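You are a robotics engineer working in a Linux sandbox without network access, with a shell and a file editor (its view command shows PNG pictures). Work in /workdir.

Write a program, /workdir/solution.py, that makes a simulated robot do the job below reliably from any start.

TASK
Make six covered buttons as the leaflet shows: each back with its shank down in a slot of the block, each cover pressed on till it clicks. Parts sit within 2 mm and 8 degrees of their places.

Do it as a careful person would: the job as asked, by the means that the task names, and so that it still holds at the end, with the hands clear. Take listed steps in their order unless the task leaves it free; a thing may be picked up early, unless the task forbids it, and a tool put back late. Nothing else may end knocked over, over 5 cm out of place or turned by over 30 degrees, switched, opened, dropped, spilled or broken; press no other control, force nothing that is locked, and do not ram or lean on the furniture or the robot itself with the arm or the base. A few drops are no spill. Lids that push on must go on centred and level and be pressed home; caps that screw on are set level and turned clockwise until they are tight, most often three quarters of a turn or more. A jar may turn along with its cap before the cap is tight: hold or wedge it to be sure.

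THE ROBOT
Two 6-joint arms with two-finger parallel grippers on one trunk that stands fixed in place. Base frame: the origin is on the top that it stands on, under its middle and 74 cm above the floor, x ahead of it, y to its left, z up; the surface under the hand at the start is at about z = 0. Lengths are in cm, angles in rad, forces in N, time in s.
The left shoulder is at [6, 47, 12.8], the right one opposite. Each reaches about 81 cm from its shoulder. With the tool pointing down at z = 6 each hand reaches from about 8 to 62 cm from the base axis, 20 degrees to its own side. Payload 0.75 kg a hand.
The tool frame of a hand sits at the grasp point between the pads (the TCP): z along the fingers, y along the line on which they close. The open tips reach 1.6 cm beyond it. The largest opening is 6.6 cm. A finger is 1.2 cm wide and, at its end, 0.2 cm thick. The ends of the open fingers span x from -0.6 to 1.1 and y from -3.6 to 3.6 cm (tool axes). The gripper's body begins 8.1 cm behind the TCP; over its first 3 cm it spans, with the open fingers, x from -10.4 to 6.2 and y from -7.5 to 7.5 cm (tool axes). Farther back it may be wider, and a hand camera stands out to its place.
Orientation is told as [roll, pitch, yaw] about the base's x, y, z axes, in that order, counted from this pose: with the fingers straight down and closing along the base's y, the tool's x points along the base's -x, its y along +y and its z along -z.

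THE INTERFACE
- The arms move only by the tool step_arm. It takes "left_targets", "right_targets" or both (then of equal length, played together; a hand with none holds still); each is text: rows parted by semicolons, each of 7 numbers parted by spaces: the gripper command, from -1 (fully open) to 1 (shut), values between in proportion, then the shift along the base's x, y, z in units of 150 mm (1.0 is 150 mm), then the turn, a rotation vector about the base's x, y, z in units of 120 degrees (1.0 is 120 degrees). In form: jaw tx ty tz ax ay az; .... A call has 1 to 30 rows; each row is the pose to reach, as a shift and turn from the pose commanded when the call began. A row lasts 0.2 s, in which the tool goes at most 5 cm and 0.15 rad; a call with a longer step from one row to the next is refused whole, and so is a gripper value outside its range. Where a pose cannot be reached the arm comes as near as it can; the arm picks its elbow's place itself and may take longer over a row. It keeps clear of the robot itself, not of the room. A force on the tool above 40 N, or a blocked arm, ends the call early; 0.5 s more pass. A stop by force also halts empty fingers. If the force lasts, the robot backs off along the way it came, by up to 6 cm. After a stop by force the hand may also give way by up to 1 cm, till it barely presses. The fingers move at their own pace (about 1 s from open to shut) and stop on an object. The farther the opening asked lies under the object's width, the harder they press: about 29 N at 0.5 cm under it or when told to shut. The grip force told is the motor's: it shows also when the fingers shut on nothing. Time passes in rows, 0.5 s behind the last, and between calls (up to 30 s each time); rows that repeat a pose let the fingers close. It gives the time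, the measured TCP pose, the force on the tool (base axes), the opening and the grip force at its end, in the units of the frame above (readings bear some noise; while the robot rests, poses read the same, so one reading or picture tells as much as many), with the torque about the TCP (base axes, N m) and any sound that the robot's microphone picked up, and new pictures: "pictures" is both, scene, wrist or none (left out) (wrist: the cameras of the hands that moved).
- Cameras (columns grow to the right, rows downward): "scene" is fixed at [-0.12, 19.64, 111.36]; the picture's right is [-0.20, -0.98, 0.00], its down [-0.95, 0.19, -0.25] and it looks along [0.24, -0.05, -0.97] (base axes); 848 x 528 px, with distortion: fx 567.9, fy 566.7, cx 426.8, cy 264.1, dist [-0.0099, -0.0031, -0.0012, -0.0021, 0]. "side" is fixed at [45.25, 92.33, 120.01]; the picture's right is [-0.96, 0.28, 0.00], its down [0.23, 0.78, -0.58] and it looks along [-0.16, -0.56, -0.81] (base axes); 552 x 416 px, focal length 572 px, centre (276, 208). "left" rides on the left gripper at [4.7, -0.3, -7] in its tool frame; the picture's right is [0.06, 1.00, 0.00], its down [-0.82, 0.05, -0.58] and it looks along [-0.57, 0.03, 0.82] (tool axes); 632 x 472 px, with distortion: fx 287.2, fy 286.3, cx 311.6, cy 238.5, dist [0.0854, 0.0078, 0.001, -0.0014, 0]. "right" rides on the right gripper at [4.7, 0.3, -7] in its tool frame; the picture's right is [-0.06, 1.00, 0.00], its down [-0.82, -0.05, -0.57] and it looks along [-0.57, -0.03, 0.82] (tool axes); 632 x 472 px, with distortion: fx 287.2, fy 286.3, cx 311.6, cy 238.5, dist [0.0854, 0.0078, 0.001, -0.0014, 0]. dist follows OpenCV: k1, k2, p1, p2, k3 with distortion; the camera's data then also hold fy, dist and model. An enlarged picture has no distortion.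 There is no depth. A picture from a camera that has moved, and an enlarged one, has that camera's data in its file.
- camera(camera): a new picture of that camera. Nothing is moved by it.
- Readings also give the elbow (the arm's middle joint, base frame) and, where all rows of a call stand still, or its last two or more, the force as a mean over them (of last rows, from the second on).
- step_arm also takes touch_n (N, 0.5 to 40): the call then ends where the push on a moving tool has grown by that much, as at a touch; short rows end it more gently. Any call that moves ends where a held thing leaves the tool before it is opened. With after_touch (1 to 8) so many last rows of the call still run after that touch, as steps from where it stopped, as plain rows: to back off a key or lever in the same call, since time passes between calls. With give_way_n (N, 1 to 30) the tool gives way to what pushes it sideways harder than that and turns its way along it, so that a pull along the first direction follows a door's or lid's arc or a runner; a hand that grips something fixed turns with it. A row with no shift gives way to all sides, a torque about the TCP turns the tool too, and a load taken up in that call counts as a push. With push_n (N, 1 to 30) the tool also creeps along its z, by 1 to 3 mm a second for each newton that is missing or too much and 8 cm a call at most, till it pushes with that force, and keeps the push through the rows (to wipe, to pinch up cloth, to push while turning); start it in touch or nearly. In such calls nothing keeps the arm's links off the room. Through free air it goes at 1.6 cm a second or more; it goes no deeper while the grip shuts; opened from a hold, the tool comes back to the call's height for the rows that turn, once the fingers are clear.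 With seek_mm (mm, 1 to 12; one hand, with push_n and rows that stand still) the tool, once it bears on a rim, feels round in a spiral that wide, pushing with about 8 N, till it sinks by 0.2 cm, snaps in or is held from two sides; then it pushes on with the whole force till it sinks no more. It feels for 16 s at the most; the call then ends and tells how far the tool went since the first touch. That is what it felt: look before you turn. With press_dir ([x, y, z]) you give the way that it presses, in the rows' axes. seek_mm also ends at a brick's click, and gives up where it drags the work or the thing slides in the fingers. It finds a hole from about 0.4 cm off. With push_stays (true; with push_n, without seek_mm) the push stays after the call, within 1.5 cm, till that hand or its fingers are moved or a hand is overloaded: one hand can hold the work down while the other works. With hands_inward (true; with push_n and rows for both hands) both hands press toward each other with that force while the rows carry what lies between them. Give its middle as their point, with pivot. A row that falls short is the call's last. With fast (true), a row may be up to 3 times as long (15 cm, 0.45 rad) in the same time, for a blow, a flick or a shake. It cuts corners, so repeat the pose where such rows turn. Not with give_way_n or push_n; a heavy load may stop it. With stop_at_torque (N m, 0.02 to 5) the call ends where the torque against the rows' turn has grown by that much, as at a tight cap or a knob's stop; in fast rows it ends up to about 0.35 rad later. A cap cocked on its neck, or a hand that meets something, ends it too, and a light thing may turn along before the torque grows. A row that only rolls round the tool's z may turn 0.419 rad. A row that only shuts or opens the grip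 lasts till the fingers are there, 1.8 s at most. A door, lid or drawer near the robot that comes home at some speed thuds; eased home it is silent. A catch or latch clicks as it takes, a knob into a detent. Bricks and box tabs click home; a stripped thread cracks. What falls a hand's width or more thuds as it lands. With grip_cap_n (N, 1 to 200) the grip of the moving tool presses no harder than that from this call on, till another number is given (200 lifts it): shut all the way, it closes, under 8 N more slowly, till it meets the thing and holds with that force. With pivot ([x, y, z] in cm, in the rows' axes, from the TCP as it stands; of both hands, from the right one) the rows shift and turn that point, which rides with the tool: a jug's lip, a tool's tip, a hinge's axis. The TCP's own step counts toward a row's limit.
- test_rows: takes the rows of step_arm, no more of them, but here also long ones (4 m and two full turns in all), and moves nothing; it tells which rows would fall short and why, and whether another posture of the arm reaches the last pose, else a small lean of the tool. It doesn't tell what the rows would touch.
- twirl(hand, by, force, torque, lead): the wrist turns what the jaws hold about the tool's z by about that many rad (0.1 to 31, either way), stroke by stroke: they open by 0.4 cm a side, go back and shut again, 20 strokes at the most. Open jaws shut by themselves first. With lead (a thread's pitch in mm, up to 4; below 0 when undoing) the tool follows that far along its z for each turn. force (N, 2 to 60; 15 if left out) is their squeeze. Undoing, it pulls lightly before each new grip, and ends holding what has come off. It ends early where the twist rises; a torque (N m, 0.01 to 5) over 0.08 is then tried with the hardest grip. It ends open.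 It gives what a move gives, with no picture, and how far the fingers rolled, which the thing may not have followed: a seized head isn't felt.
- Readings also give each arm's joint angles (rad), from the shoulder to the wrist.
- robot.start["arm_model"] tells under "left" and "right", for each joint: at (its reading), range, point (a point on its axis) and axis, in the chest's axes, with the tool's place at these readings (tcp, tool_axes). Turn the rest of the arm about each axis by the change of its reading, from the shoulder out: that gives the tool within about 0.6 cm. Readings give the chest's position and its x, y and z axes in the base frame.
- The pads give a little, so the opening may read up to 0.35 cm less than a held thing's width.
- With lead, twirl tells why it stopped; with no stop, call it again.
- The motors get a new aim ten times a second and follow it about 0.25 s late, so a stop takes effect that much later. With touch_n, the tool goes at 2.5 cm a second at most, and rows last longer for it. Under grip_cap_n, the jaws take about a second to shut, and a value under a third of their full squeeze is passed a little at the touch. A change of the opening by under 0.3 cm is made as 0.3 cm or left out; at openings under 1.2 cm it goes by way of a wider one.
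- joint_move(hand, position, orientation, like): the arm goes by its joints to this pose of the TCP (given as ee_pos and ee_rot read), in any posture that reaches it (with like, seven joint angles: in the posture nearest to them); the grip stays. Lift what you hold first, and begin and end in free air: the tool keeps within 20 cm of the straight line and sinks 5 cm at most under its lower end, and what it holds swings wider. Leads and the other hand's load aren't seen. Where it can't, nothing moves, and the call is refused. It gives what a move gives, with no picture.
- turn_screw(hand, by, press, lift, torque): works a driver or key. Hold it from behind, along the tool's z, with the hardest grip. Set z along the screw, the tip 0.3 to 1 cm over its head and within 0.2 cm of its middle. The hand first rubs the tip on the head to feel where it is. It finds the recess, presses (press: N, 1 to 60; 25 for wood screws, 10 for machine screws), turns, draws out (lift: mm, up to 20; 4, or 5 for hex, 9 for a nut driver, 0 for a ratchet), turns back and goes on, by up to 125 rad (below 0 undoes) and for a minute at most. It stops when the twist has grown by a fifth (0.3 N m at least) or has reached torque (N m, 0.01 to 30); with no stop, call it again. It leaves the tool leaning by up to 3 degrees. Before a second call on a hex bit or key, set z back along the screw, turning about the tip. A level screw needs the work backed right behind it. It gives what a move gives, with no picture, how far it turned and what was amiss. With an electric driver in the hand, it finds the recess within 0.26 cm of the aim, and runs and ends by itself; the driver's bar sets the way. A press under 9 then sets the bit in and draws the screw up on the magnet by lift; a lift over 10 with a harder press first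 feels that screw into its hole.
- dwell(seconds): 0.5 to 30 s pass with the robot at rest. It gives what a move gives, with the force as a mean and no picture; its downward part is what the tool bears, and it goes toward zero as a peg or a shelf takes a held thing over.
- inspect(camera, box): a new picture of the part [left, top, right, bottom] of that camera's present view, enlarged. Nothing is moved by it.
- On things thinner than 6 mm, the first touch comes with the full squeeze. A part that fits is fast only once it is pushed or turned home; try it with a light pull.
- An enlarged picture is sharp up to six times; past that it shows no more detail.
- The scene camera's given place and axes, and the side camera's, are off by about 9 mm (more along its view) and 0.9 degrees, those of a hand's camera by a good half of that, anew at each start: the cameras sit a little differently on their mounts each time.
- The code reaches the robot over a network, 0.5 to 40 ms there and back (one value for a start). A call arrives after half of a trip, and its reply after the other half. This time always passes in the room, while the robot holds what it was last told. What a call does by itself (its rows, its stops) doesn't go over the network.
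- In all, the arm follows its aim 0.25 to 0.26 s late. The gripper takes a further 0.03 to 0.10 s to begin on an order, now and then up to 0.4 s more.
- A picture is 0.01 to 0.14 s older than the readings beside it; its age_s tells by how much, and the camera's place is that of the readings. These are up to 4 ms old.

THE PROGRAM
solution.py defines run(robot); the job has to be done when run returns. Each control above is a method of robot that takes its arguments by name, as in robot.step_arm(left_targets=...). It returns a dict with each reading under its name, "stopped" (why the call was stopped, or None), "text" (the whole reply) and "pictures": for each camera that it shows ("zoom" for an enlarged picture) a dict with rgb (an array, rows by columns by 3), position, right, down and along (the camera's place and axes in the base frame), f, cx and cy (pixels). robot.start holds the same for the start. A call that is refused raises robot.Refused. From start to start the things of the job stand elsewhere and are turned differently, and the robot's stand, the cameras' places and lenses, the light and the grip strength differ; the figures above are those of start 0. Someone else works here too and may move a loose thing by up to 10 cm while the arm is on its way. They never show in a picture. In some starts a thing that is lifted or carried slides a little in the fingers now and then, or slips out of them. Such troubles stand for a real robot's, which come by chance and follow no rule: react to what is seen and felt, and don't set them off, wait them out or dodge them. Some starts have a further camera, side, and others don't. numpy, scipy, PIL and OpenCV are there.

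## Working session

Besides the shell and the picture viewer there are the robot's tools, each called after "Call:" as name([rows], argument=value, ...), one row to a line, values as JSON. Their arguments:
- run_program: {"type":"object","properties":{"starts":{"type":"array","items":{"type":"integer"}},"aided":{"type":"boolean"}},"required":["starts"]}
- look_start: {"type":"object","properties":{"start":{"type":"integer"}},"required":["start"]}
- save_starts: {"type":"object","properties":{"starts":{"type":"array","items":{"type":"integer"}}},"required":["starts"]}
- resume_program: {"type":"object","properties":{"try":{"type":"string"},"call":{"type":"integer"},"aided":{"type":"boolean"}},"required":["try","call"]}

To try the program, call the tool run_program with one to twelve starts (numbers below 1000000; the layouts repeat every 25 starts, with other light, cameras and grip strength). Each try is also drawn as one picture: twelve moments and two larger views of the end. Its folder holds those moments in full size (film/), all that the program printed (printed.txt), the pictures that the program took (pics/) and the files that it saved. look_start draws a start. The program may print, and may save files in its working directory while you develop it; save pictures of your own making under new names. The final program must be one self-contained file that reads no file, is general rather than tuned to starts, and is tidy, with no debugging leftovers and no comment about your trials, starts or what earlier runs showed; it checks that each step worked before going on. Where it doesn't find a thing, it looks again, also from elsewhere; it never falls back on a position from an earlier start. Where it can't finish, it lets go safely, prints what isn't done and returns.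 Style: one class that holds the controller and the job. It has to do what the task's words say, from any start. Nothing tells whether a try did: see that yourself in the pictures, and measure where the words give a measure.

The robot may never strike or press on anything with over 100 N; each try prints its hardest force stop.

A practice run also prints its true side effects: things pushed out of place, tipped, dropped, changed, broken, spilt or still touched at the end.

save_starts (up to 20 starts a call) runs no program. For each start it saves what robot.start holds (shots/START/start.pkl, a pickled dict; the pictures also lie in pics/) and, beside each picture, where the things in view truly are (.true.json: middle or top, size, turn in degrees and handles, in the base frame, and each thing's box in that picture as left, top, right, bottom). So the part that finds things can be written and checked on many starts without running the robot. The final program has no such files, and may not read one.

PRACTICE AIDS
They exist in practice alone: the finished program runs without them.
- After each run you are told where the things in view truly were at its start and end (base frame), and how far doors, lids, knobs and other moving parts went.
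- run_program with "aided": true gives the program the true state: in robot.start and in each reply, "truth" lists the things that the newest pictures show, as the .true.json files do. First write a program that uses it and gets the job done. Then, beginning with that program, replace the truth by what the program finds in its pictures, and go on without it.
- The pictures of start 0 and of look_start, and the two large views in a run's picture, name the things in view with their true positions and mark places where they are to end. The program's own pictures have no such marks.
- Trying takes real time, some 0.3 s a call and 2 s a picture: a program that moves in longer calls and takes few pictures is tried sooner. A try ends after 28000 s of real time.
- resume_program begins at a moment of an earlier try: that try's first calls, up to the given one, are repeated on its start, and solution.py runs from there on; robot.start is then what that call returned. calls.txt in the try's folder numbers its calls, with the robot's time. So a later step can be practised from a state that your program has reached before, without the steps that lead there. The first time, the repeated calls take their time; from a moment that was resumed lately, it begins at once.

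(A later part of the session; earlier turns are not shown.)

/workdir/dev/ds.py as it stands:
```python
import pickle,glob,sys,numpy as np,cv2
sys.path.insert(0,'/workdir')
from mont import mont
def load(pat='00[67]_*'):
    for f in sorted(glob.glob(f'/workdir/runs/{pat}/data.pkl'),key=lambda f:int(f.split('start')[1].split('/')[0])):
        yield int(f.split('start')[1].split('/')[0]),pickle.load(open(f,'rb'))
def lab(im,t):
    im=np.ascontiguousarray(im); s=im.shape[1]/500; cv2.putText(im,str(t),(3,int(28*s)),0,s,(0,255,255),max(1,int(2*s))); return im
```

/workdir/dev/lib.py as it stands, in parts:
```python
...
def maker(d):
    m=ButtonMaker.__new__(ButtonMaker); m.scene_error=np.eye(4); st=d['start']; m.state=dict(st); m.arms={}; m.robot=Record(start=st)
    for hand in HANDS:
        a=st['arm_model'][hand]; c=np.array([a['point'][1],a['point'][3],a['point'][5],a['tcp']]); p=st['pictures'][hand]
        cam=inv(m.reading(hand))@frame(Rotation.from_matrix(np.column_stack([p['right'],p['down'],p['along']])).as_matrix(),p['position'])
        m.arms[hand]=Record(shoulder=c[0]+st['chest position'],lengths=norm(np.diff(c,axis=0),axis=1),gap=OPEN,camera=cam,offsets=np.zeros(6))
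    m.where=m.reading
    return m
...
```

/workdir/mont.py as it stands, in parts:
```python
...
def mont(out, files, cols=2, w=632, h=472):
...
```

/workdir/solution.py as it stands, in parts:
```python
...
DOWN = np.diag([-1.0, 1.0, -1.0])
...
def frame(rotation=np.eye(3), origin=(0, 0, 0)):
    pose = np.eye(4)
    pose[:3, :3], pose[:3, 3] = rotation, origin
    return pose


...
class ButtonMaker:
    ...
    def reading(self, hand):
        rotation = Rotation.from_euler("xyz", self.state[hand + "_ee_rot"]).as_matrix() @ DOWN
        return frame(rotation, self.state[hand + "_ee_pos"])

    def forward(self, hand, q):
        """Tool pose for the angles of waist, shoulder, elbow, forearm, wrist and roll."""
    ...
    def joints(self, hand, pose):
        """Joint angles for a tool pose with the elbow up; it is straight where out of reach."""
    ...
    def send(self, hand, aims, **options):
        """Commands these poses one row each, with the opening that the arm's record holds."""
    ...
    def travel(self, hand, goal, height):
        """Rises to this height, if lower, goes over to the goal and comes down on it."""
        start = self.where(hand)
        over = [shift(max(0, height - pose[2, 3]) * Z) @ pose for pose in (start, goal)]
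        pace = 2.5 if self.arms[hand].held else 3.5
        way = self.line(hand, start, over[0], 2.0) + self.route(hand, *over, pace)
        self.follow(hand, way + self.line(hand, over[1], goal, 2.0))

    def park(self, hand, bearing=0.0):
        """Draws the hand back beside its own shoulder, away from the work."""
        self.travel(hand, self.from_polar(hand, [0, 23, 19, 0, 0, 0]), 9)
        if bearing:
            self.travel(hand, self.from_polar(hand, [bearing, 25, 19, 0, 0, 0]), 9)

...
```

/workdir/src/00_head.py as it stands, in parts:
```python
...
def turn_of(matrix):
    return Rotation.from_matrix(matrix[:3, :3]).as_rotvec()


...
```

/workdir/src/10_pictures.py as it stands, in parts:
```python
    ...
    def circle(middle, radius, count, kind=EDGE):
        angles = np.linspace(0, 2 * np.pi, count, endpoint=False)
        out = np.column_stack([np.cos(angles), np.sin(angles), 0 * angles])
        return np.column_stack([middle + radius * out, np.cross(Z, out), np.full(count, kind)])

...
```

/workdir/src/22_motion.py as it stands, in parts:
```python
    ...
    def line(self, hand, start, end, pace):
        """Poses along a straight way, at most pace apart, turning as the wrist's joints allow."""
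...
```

View /workdir/tmp/m.png

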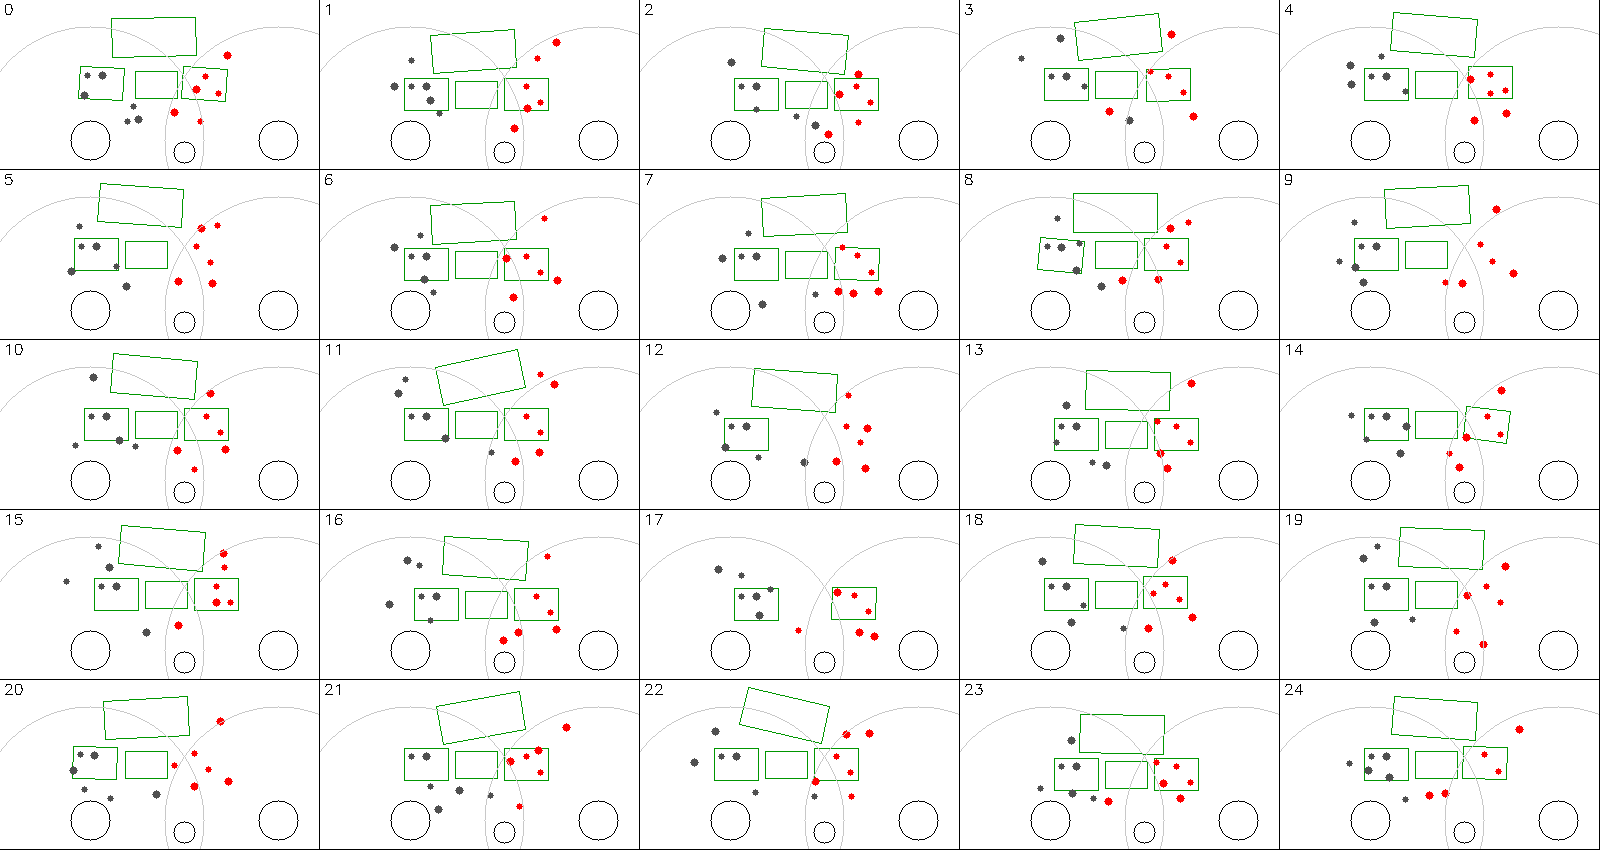

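```bash
cd /workdir && ls runs/009_start4/pics | grep png | tail -14 | tr '\n' ' '; tail -5 runs/009_start4/calls.txt | cut -c1-150
cat > dev/exp2.py <<'EOF'

import time,pickle
def run(robot):
    m=ButtonMaker(robot); h='left'; arm=m.arms[h]; log=[]
    m.park('right'); rng=np.random.default_rng(1)
    for P in([33,5,9],[28,21,9]):
        m.travel(h,frame(DOWN,P),9)
        q=m.joints(h,arm.aim); q0=q.copy(); seq=[]
        amp=np.array([.01,.022,.022,.01,.01,.01])
        for leg,(n,rows) in enumerate([(10,1),(20,1),(20,1),(8,1),(8,1),(3,1),(3,1),(3,6),(3,6),(1,1),(1,1),(1,12),(1,12)]):
            goal=q0+amp*(-1)**leg*[1,1,-1,1,1,1]; st=(goal-q)/n
            for i in range(n):
                aims=[m.forward(h,q+st*(k+1)/rows) for k in range(rows)]; q=q+st
                m.send(h,aims+aims[-1:]*2); seq.append((q,m.joints(h,m.reading(h)),m.state['left_joint angles'],m.state.get('left_mean force'),m.state['left_moment']))
        log.append(seq)
    pickle.dump(log,open('data.pkl','wb'))
EOF
cat src/*.py dev/exp2.py > solution.py
```

```text
072_zoom.png 075_zoom.png 077_zoom.png 079_zoom.png 085_zoom.png 086_zoom.png 088_zoom.png 090_zoom.png 092_zoom.png 094_zoom.png 097_zoom.png 099_zoom.png 101_zoom.png 105_zoom.png 85 101.8 s step_arm
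86 101.8 s inspect
87 103.4 s step_arm
88 105.3 s step_arm
89 105.3 s inspect
```

Call:
run_program(starts=[4,9,22], aided=true)

```text
start 4: the program ran to its end; ended at 212 s after 167 calls; force stops 0; side effects: none; picture: runs/010_start4/film.png
truly, at the start (base frame, cm): large button back middle [43.1, 56.8, 0.8], turned -86.0 degrees; large button back middle [37.7, 39.0, 1.6], turned 0.0 degrees; large button back middle [33.9, 56.5, 0.8], turned -103.0 degrees; small button back middle [37.7, 46.2, 1.6], turned 0.0 degrees; small button back middle [30.2, 29.2, 1.6], turned -58.0 degrees; small button back middle [47.9, 41.4, 0.8], turned -29.0 degrees; blue button cover middle [19.3, -21.0, 0.7], turned -130.0 degrees; yellow button cover middle [36.1, -3.4, 1.5], turned -172.0 degrees; red button cover middle [15.6, -5.4, 0.7], turned -24.0 degrees; green button cover middle [30.7, -20.5, 1.5], turned -90.0 degrees; pink button cover middle [38.6, -13.3, 1.5], turned -90.0 degrees; orange button cover middle [29.4, -13.1, 1.5], turned 32.0 degrees; cover board middle [34.6, -13.3, 0.4], turned -90.0 degrees; button block middle [33.7, 14.0, 1.0], turned -90.0 degrees; back board middle [33.7, 39.0, 0.8], turned -90.0 degrees; button leaflet middle [58.5, 15.0, 13.3], turned -95.0 degrees
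truly, at the end (base frame, cm): large button back middle [43.1, 56.8, 0.8], turned -86.0 degrees; large button back middle [37.7, 39.0, 1.6], turned 0.0 degrees; large button back middle [33.9, 56.5, 0.8], turned -103.0 degrees; small button back middle [37.7, 46.2, 1.6], turned 0.0 degrees; small button back middle [30.2, 29.2, 1.6], turned -58.0 degrees; small button back middle [47.9, 41.4, 0.8], turned -29.0 degrees; blue button cover middle [19.3, -21.0, 0.7], turned -130.0 degrees; yellow button cover middle [36.1, -3.4, 1.5], turned -172.0 degrees; red button cover middle [15.6, -5.4, 0.7], turned -24.0 degrees; green button cover middle [30.7, -20.5, 1.5], turned -90.0 degrees; pink button cover middle [38.6, -13.3, 1.5], turned -90.0 degrees; orange button cover middle [29.4, -13.1, 1.5], turned 32.0 degrees; button block middle [33.7, 14.0, 1.0], turned -90.0 degrees; orange neckerchief middle [36.4, -47.3, 2.0], its own corners [[34.8, -60.5, 0.1], [40.9, -47.4, 0.1], [42.8, -33.0, 0.1], [24.0, -45.4, 0.1]], 24% lying open; back board middle [33.7, 39.0, 0.8], turned -90.0 degrees; button leaflet middle [58.5, 15.0, 13.3], turned -95.0 degrees

start 9: the program ran to its end; ended at 216 s after 167 calls; force stops 0; side effects: none; picture: runs/010_start9/film.png
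truly, at the start (base frame, cm): large button back middle [19.9, 50.3, 0.8], turned 34.0 degrees; large button back middle [37.7, 44.0, 1.6], turned 0.0 degrees; large button back middle [27.3, 54.3, 1.6], turned -136.0 degrees; small button back middle [37.7, 51.2, 1.6], turned 0.0 degrees; small button back middle [50.0, 54.7, 0.8], turned 74.0 degrees; small button back middle [30.2, 62.5, 0.8], turned -26.0 degrees; blue button cover middle [56.5, -16.1, 0.7], turned 62.0 degrees; yellow button cover middle [24.3, -24.5, 0.7], turned -76.0 degrees; red button cover middle [19.2, 0.8, 0.7], turned -64.0 degrees; green button cover middle [30.4, -14.4, 1.5], turned -95.0 degrees; pink button cover middle [39.0, -8.0, 1.5], turned -95.0 degrees; orange button cover middle [19.6, 9.2, 0.7], turned 2.0 degrees; orange neckerchief middle [36.4, -42.4, 2.0], its own corners [[34.7, -55.5, 0.1], [40.9, -42.5, 0.1], [42.8, -28.0, 0.1], [24.0, -40.4, 0.1]], 24% lying open; back board middle [33.7, 44.0, 0.8], turned -90.0 degrees; button block middle [33.7, 19.0, 1.0], turned -90.0 degrees; button leaflet middle [57.6, 18.3, 13.3], turned -87.0 degrees
truly, at the end (base frame, cm): large button back middle [19.9, 50.3, 0.8], turned 34.0 degrees; large button back middle [37.7, 44.0, 1.6], turned 0.0 degrees; large button back middle [27.3, 54.3, 1.6], turned -136.0 degrees; small button back middle [37.7, 51.2, 1.6], turned 0.0 degrees; small button back middle [50.0, 54.7, 0.8], turned 74.0 degrees; small button back middle [30.2, 62.5, 0.8], turned -26.0 degrees; blue button cover middle [56.5, -16.1, 0.7], turned 62.0 degrees; yellow button cover middle [24.3, -24.5, 0.7], turned -76.0 degrees; red button cover middle [19.2, 0.8, 0.7], turned -64.0 degrees; green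 button cover middle [30.4, -14.4, 1.5], turned -95.0 degrees; pink button cover middle [39.0, -8.0, 1.5], turned -95.0 degrees; orange button cover middle [19.6, 9.2, 0.7], turned 2.0 degrees; button block middle [33.7, 19.0, 1.0], turned -90.0 degrees; orange neckerchief middle [36.4, -42.4, 2.0], its own corners [[34.7, -55.5, 0.1], [40.9, -42.5, 0.1], [42.8, -28.0, 0.1], [24.0, -40.4, 0.1]], 24% lying open; back board middle [33.7, 44.0, 0.8], turned -90.0 degrees; button leaflet middle [57.6, 18.3, 13.3], turned -87.0 degrees

start 22: the program ran to its end; ended at 218 s after 167 calls; force stops 0; side effects: none; picture: runs/010_start22/film.png
truly, at the start (base frame, cm): large button back middle [50.3, 54.4, 0.8], turned -15.0 degrees; large button back middle [37.7, 44.0, 1.6], turned 0.0 degrees; large button back middle [34.6, 64.6, 0.8], turned -50.0 degrees; small button back middle [37.7, 51.2, 1.6], turned 0.0 degrees; small button back middle [20.0, 34.5, 0.8], turned -55.0 degrees; small button back middle [17.8, 4.7, 0.8], turned 143.0 degrees; blue button cover middle [49.3, -22.8, 0.7], turned 99.0 degrees; yellow button cover middle [25.4, 4.4, 1.2], turned 159.0 degrees; red button cover middle [48.7, -11.0, 0.7], turned 140.0 degrees; green button cover middle [29.7, -13.2, 1.5], turned -90.0 degrees; pink button cover middle [37.7, -6.0, 1.5], turned -90.0 degrees; orange button cover middle [17.8, -13.8, 0.7], turned 102.0 degrees; cover board middle [33.7, -6.0, 0.4], turned -90.0 degrees; back board middle [33.7, 44.0, 0.8], turned -90.0 degrees; button block middle [33.7, 19.0, 1.0], turned -90.0 degrees; button leaflet middle [58.2, 19.7, 13.3], turned -103.0 degrees
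truly, at the end (base frame, cm): large button back middle [50.3, 54.4, 0.8], turned -15.0 degrees; large button back middle [37.7, 44.0, 1.6], turned 0.0 degrees; large button back middle [34.6, 64.6, 0.8], turned -50.0 degrees; small button back middle [37.7, 51.2, 1.6], turned 0.0 degrees; small button back middle [20.0, 34.5, 0.8], turned -55.0 degrees; small button back middle [17.8, 4.7, 0.8], turned 143.0 degrees; blue button cover middle [49.3, -22.8, 0.7], turned 99.0 degrees; yellow button cover middle [25.4, 4.4, 1.2], turned 159.0 degrees; red button cover middle [48.7, -11.0, 0.7], turned 140.0 degrees; green button cover middle [29.7, -13.2, 1.5], turned -90.0 degrees; pink button cover middle [37.7, -6.0, 1.5], turned -90.0 degrees; orange button cover middle [17.8, -13.8, 0.7], turned 102.0 degrees; button block middle [33.7, 19.0, 1.0], turned -90.0 degrees; orange neckerchief middle [36.4, -42.4, 2.0], its own corners [[34.7, -55.5, 0.1], [40.9, -42.5, 0.1], [42.8, -28.0, 0.1], [24.0, -40.4, 0.1]], 24% lying open; back board middle [33.7, 44.0, 0.8], turned -90.0 degrees; button leaflet middle [58.2, 19.7, 13.3], turned -103.0 degrees
```

```bash
cd /workdir && cat > dev/plot2.py <<'EOF'
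from lib import *
ims=[]
for s,log in load('010_*'):
  for k,seq in enumerate(log):
    if k and s!=4: continue
    c=np.array([x[0] for x in seq]); q=np.array([x[1] for x in seq])
    for j in(0,1,2,4):
        im=np.full((270,400,3),255,np.uint8); S=5000 if j in(1,2) else 11000
        cc=c[:,j]-(c[:,j].max()+c[:,j].min())/2; qq=q[:,j]-(q[:,j].max()+q[:,j].min())/2
        for g in np.arange(-.025,.026,.005): cv2.line(im,(0,int(135-g*S)),(400,int(135-g*S)),(225,225,225))
        for i in range(len(c)):
            cv2.circle(im,(int(i*4.8)+3,int(135-cc[i]*S)),1,(255,0,0),-1); cv2.circle(im,(int(i*4.8)+3,int(135-qq[i]*S)),2,(0,0,255),-1)
        cv2.putText(im,f'{s} p{k} j{j} off {(c[:,j]-q[:,j]).mean():.3f}',(3,14),0,.5,(0,0,0)); im[-1]=0; im[:,-1]=0; ims.append(im)
    print(s,k,'half widths',((np.ptp(c[10:50],axis=0)-np.ptp(q[10:50],axis=0))/2*1000).round(1),'fast',((abs(c[-3]-c[-4])-abs(q[-3]-q[-4]))/2*1000).round(1),'slow',((abs(c[-1]-c[-2])-abs(q[-1]-q[-2]))/2*1000).round(1))
    if s==4 and k==0:
        for j in(0,1,2,4): print((np.diff(q[9:66,j])*1e4).round().astype(int).tolist())
mont('/workdir/tmp/m.png',ims,4,400,270)
EOF
cd dev && python3 plot2.py
```

```text
4 0 half widths [ 3.  13.9  8.1 -0.   1.8  3.1] fast [-0.9 17.5 12.3  1.   6.2  2.3] slow [ 2.9 16.9  9.8  4.7  4.4  1.1]
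[0, 1, 0, -3, -4, -19, 3, 0, 1, 0, -9, -19, -32, -8, 3, -20, 0, -11, -21, 1, 0, 25, 0, -2, 0, 3, 2, 19, 1, 12, 10, 0, 6, 7, 26, 13, 2, 0, 5, 3, -1, -5, 2, -45, -19, -45, -17, -32, -1, 30, 32, 25, 27, 50, -4, 31]
[0, -6, 0, 1, -1, -6, 0, 0, 0, 0, -1, 9, 5, -20, -25, -35, 0, -4, -32, -31, 0, 9, 0, -2, -5, -1, 2, -1, 5, -1, -1, 0, 10, 6, -1, 21, 51, 25, -2, 48, 2, -6, 1, -4, 8, -61, -32, -55, 3, 2, 4, -4, 2, 53, 28, 28]
[0, 0, 0, -2, 2, 8, 4, 0, 13, 0, 5, -12, 20, 127, 33, 16, 0, 4, 10, 46, 0, -22, 0, 3, 19, 2, -3, -2, -9, -105, 3, 0, -7, -17, -2, 5, -81, -29, 4, -27, -7, 10, 25, 11, -14, 171, 7, 85, -5, -7, -31, 11, -148, -43, -6, -14]
[0, 6, 0, 1, 8, -68, -4, 0, 14, 0, -4, 20, -2, -96, -25, 14, 0, 6, 0, -15, 0, 49, 0, -1, -34, -18, 1, 3, 4, 107, -1, 0, -33, 11, 2, -18, 36, 4, -2, 16, 5, -4, -25, 10, 6, -126, 3, -24, 2, 59, -9, -7, 75, 9, -13, 13]
4 1 half widths [ 0.5  8.8  6.6  0.8  2.1 -0.2] fast [ 1.6  9.3  6.2  3.5 -0.7  1. ] slow [ 0.9 11.8 10.3  4.3  4.9  1.4]
9 0 half widths [ 4.1 13.9  5.3  0.2  1.4  2.7] fast [-2.  18.1  9.7  3.2  4.6  1.6] slow [ 2.1 17.8 11.6  2.5  6.7  1.3]
22 0 half widths [ 2.8 14.8  6.5  1.1 -0.1  4.1] fast [ 1.7 13.7  6.9  1.5  5.4  4.1] slow [ 2.4 16.7 11.2  3.6  6.1  4.9]
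```

View /workdir/tmp/m.png

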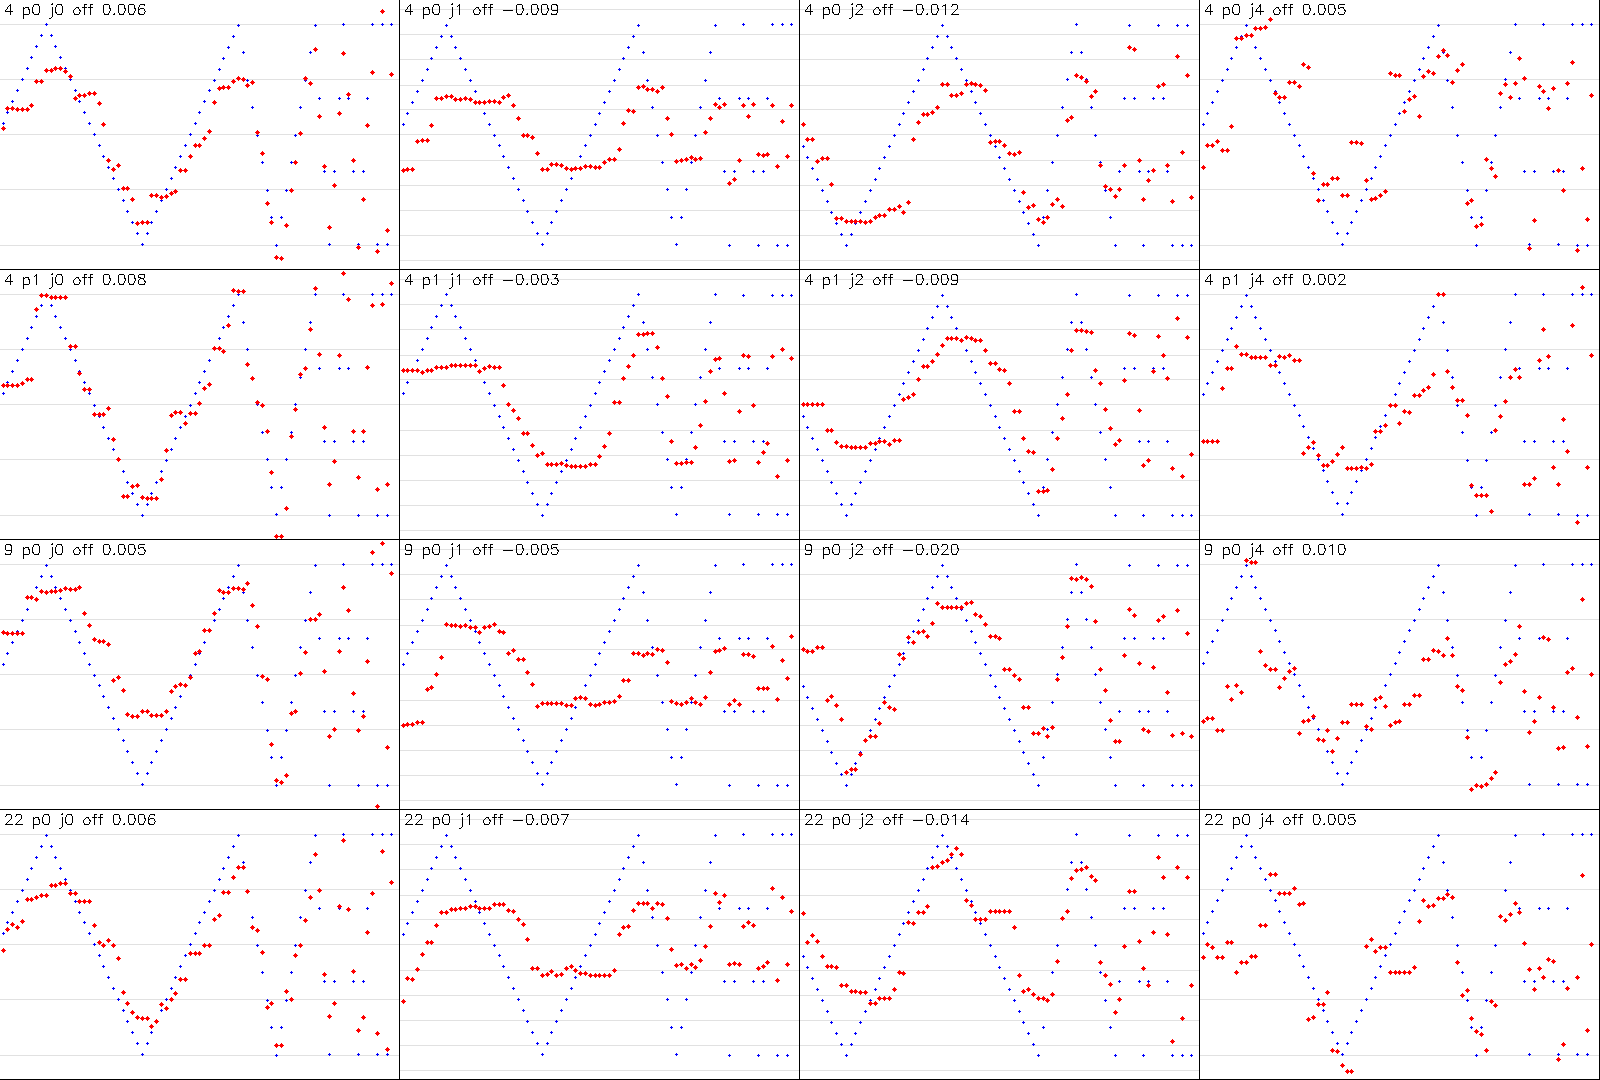

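```bash
cd /workdir && cat > dev/plot3.py <<'EOF'
from lib import *
ims=[]
m=maker(next(load())[1])
def jac(q):
    T=m.forward('left',q); J=np.zeros((6,6))
    for j in range(6):
        U=m.forward('left',q+1e-5*np.eye(6)[j]); J[:3,j]=(U-T)[:3,3]/1e-5/100; J[3:,j]=turn_of(U@inv(T))/1e-5
    return J
for s,log in load('010_*'):
  for k,seq in enumerate(log):
    if s!=4: continue
    c=np.array([x[0] for x in seq]); q=np.array([x[1] for x in seq]); a=np.array([x[2] for x in seq])[:,[0,1,3,4,5,6]]*[-1,1,1,1,1,1]
    tau=np.array([-jac(x[1]).T@np.r_[x[3],x[4]] for x in seq])
    print(np.std(q-a,0)*1000,np.std(q+a,0)*1000)
    K=[43,265,227,78,37,10]
    for j in(0,1,2,4):
        im=np.full((400,400,3),255,np.uint8); S=7000 if j in(1,2) else 15000
        mid=lambda v:v-(v.max()+v.min())/2
        cc=mid(c[:,j]); qq=mid(a[:,j]); tt=mid(a[:,j]+tau[:,j]/K[j])
        print(j,'fit k',np.polyfit(c[:,j]-a[:,j],tau[:,j],1),np.corrcoef(c[:,j]-a[:,j],tau[:,j])[0,1].round(2),'tau range',tau[:,j].min().round(2),tau[:,j].max().round(2))
        for g in np.arange(-.025,.026,.005): cv2.line(im,(0,int(200-g*S)),(400,int(200-g*S)),(225,225,225))
        for i in range(66):
            x=int(i*6)+3; cv2.circle(im,(x,int(200-cc[i]*S)),1,(255,0,0),-1); cv2.circle(im,(x,int(200-qq[i]*S)),2,(0,0,255),-1); cv2.circle(im,(x,int(200-tt[i]*S)),2,(0,160,0),-1)
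        im[-1]=0; im[:,-1]=0; ims.append(im)
    if k==0:
        for j in(0,1,2,4): print((np.diff(a[9:66,j])*1e3).round().astype(int).tolist())
mont('/workdir/tmp/m.png',ims,4,400,400)
EOF
cd dev && python3 plot3.py
```

```text
[ 0.685  0.746  1.117 10.678  1.089 11.227] [10.716 11.807 21.403  0.8   11.019  0.73 ]
0 fit k [10.218 -0.044] 0.19 tau range -0.3 0.27
1 fit k [-30.328   5.327] -0.68 tau range -1.31 0.65
2 fit k [210.425  43.505] 0.82 tau range -2.73 2.92
4 fit k [-217.662    0.879] -0.56 tau range -1.88 2.29
[0, 0, 0, -2, 0, -2, 0, 0, 0, 0, -1, -2, -2, -2, 0, -1, 0, -2, -2, 0, 0, 4, 0, 0, 0, 0, 0, 1, 0, 2, 0, 0, 2, 0, 3, 0, 0, 0, 2, 0, 0, 0, -2, -3, -2, -5, -2, -2, 0, 2, 4, 1, 4, 5, 0, 2]
[0, 0, 0, 0, 0, 0, 0, 0, 0, 0, 0, 0, 0, -2, -2, -3, 0, -2, -1, -4, 0, 0, 0, 0, 0, 0, 0, 0, 0, 2, 0, 0, 0, 0, 0, 2, 5, 3, 0, 4, 0, 0, 0, 0, 0, -6, -3, -5, 0, 0, 0, 0, 2, 3, 3, 2]
[0, 0, 0, 0, 0, 0, 0, 0, 2, 0, 0, 0, 3, 12, 2, 2, 0, 2, 0, 3, 0, 0, 0, 0, 0, 0, 0, 0, 0, -10, 0, 0, 0, -2, 0, 0, -9, -3, 0, -2, 0, 0, 3, 2, 0, 14, 0, 11, 0, 0, -4, 0, -17, -4, 0, 0]
[0, 2, 0, 0, 0, -6, 0, 0, 0, 0, 0, 0, 0, -8, -2, 0, 0, 0, 0, 0, 0, 3, 0, 0, 0, -1, 0, 0, 0, 8, 0, 0, -1, 0, 0, -2, 5, 0, 0, 0, 2, 0, -4, 0, 0, -10, 0, -2, -2, 6, 0, 0, 8, 0, 0, 0]
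[ 0.955  0.761  0.679 10.784  0.829 12.058] [12.204 18.179 19.138  1.037  9.865  1.127]
0 fit k [ 9.365 -0.069] 0.21 tau range -0.24 0.18
1 fit k [-21.455   3.892] -0.78 tau range -0.83 0.28
2 fit k [207.949  42.45 ] 0.92 tau range -2.2 2.26
4 fit k [-156.514    0.208] -0.57 tau range -1.22 1.46
```

View /workdir/tmp/m.png

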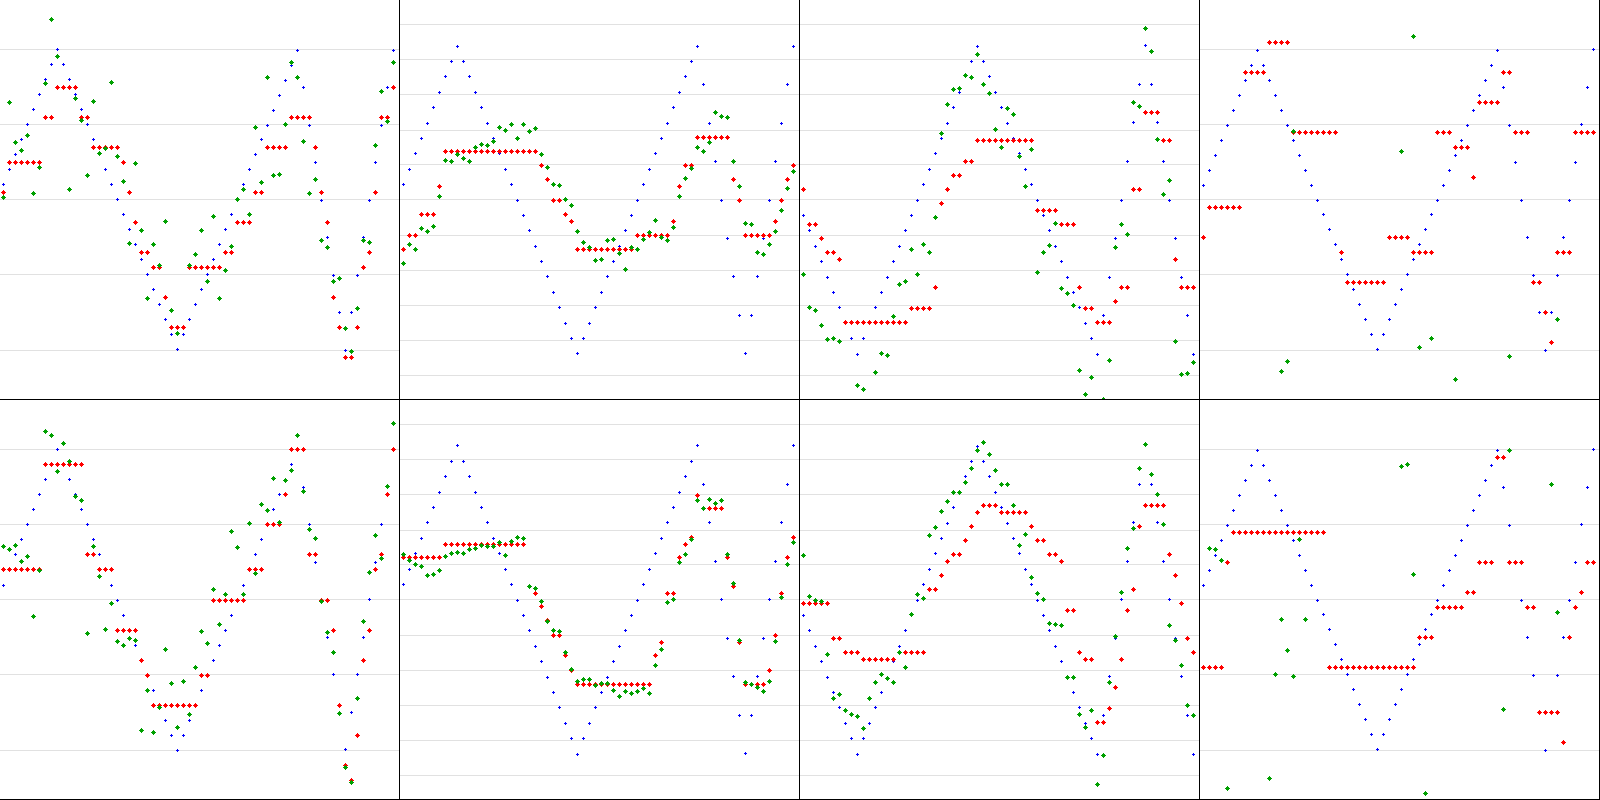

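```bash
cd /workdir && cat > dev/exp2.py <<'EOF'

import time,pickle
def run(robot):
    m=ButtonMaker(robot); h='left'; arm=m.arms[h]; seq=[]
    m.park('right')
    m.travel(h,frame(DOWN,[33,8,7]),9)
    q0=m.joints(h,arm.aim)
    def go(d,rows=3):
        q=q0+d; m.send(h,[m.forward(h,q)]*rows); seq.append((q,m.joints(h,m.reading(h)),m.state['left_joint angles'],m.reading(h)))
    E=np.eye(6)
    go(np.array([.01,.03,-.025,.01,.01,.01])); go(-np.array([.003,.013,-.008,.003,.003,.003]))
    for i in range(6): go(0)
    for i in range(14): go(E[1]*.019*(-1)**i)
    tri=np.r_[0:6,6:-6:-1,-6:6,6:-1:-1]/6
    for j,a in((4,.012),(0,.009),(2,.018),(3,.012)):
        for t in tri: go(E[j]*a*t)
    pickle.dump(seq,open('data.pkl','wb'))
EOF
cat src/*.py dev/exp2.py > solution.py
cat > dev/plot4.py <<'EOF'
from lib import *
ims=[]
for s,seq in load('011_*'):
    c=np.array([x[0] for x in seq]); q=np.array([x[1] for x in seq]); a=np.array([x[2] for x in seq])[:,[0,1,3,4,5,6]]*[-1,1,1,-1,1,-1]
    for j in range(5):
        im=np.full((200,1500,3),255,np.uint8); S=5000 if j in(1,2) else 8000
        mid=lambda v:v-v[5]
        for g in np.arange(-.025,.026,.005): cv2.line(im,(0,int(100-g*S)),(1500,int(100-g*S)),(225,225,225))
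        for i in range(len(c)):
            x=i*10+3
            for v,col,r in((c,(255,0,0),2),(a,(0,0,255),3),(q,(0,160,0),2)): cv2.circle(im,(x,int(100-mid(v[:,j])[i]*S)),r,col,-1)
        im[-1]=0; ims.append(im)
mont('/workdir/tmp/m.png',ims,1,1500,200)
EOF
```

```text
(no output)
```

Call:
run_program(starts=[4], aided=true)

```text
start 4: the program ran to its end; ended at 196 s after 172 calls; force stops 0; side effects: none; picture: runs/011_start4/film.png
truly, at the start (base frame, cm): large button back middle [43.1, 56.8, 0.8], turned -86.0 degrees; large button back middle [37.7, 39.0, 1.6], turned 0.0 degrees; large button back middle [33.9, 56.5, 0.8], turned -103.0 degrees; small button back middle [37.7, 46.2, 1.6], turned 0.0 degrees; small button back middle [30.2, 29.2, 1.6], turned -58.0 degrees; small button back middle [47.9, 41.4, 0.8], turned -29.0 degrees; blue button cover middle [19.3, -21.0, 0.7], turned -130.0 degrees; yellow button cover middle [36.1, -3.4, 1.5], turned -172.0 degrees; red button cover middle [15.6, -5.4, 0.7], turned -24.0 degrees; green button cover middle [30.7, -20.5, 1.5], turned -90.0 degrees; pink button cover middle [38.6, -13.3, 1.5], turned -90.0 degrees; orange button cover middle [29.4, -13.1, 1.5], turned 32.0 degrees; cover board middle [34.6, -13.3, 0.4], turned -90.0 degrees; button block middle [33.7, 14.0, 1.0], turned -90.0 degrees; back board middle [33.7, 39.0, 0.8], turned -90.0 degrees; button leaflet middle [58.5, 15.0, 13.3], turned -95.0 degrees
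truly, at the end (base frame, cm): large button back middle [43.1, 56.8, 0.8], turned -86.0 degrees; large button back middle [37.7, 39.0, 1.6], turned 0.0 degrees; large button back middle [33.9, 56.5, 0.8], turned -103.0 degrees; small button back middle [37.7, 46.2, 1.6], turned 0.0 degrees; small button back middle [30.2, 29.2, 1.6], turned -58.0 degrees; small button back middle [47.9, 41.4, 0.8], turned -29.0 degrees; blue button cover middle [19.3, -21.0, 0.7], turned -130.0 degrees; yellow button cover middle [36.1, -3.4, 1.5], turned -172.0 degrees; red button cover middle [15.6, -5.4, 0.7], turned -24.0 degrees; green button cover middle [30.7, -20.5, 1.5], turned -90.0 degrees; pink button cover middle [38.6, -13.3, 1.5], turned -90.0 degrees; orange button cover middle [29.4, -13.1, 1.5], turned 32.0 degrees; button block middle [33.7, 14.0, 1.0], turned -90.0 degrees; orange neckerchief middle [36.4, -47.3, 2.0], its own corners [[34.8, -60.5, 0.1], [40.9, -47.4, 0.1], [42.8, -33.0, 0.1], [24.0, -45.4, 0.1]], 24% lying open; cover board middle [34.6, -13.3, 0.4], turned -90.0 degrees; button leaflet middle [58.5, 15.0, 13.3], turned -95.0 degrees
```

```bash
cd /workdir/dev && python3 plot4.py
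```

```text
(no output)
```

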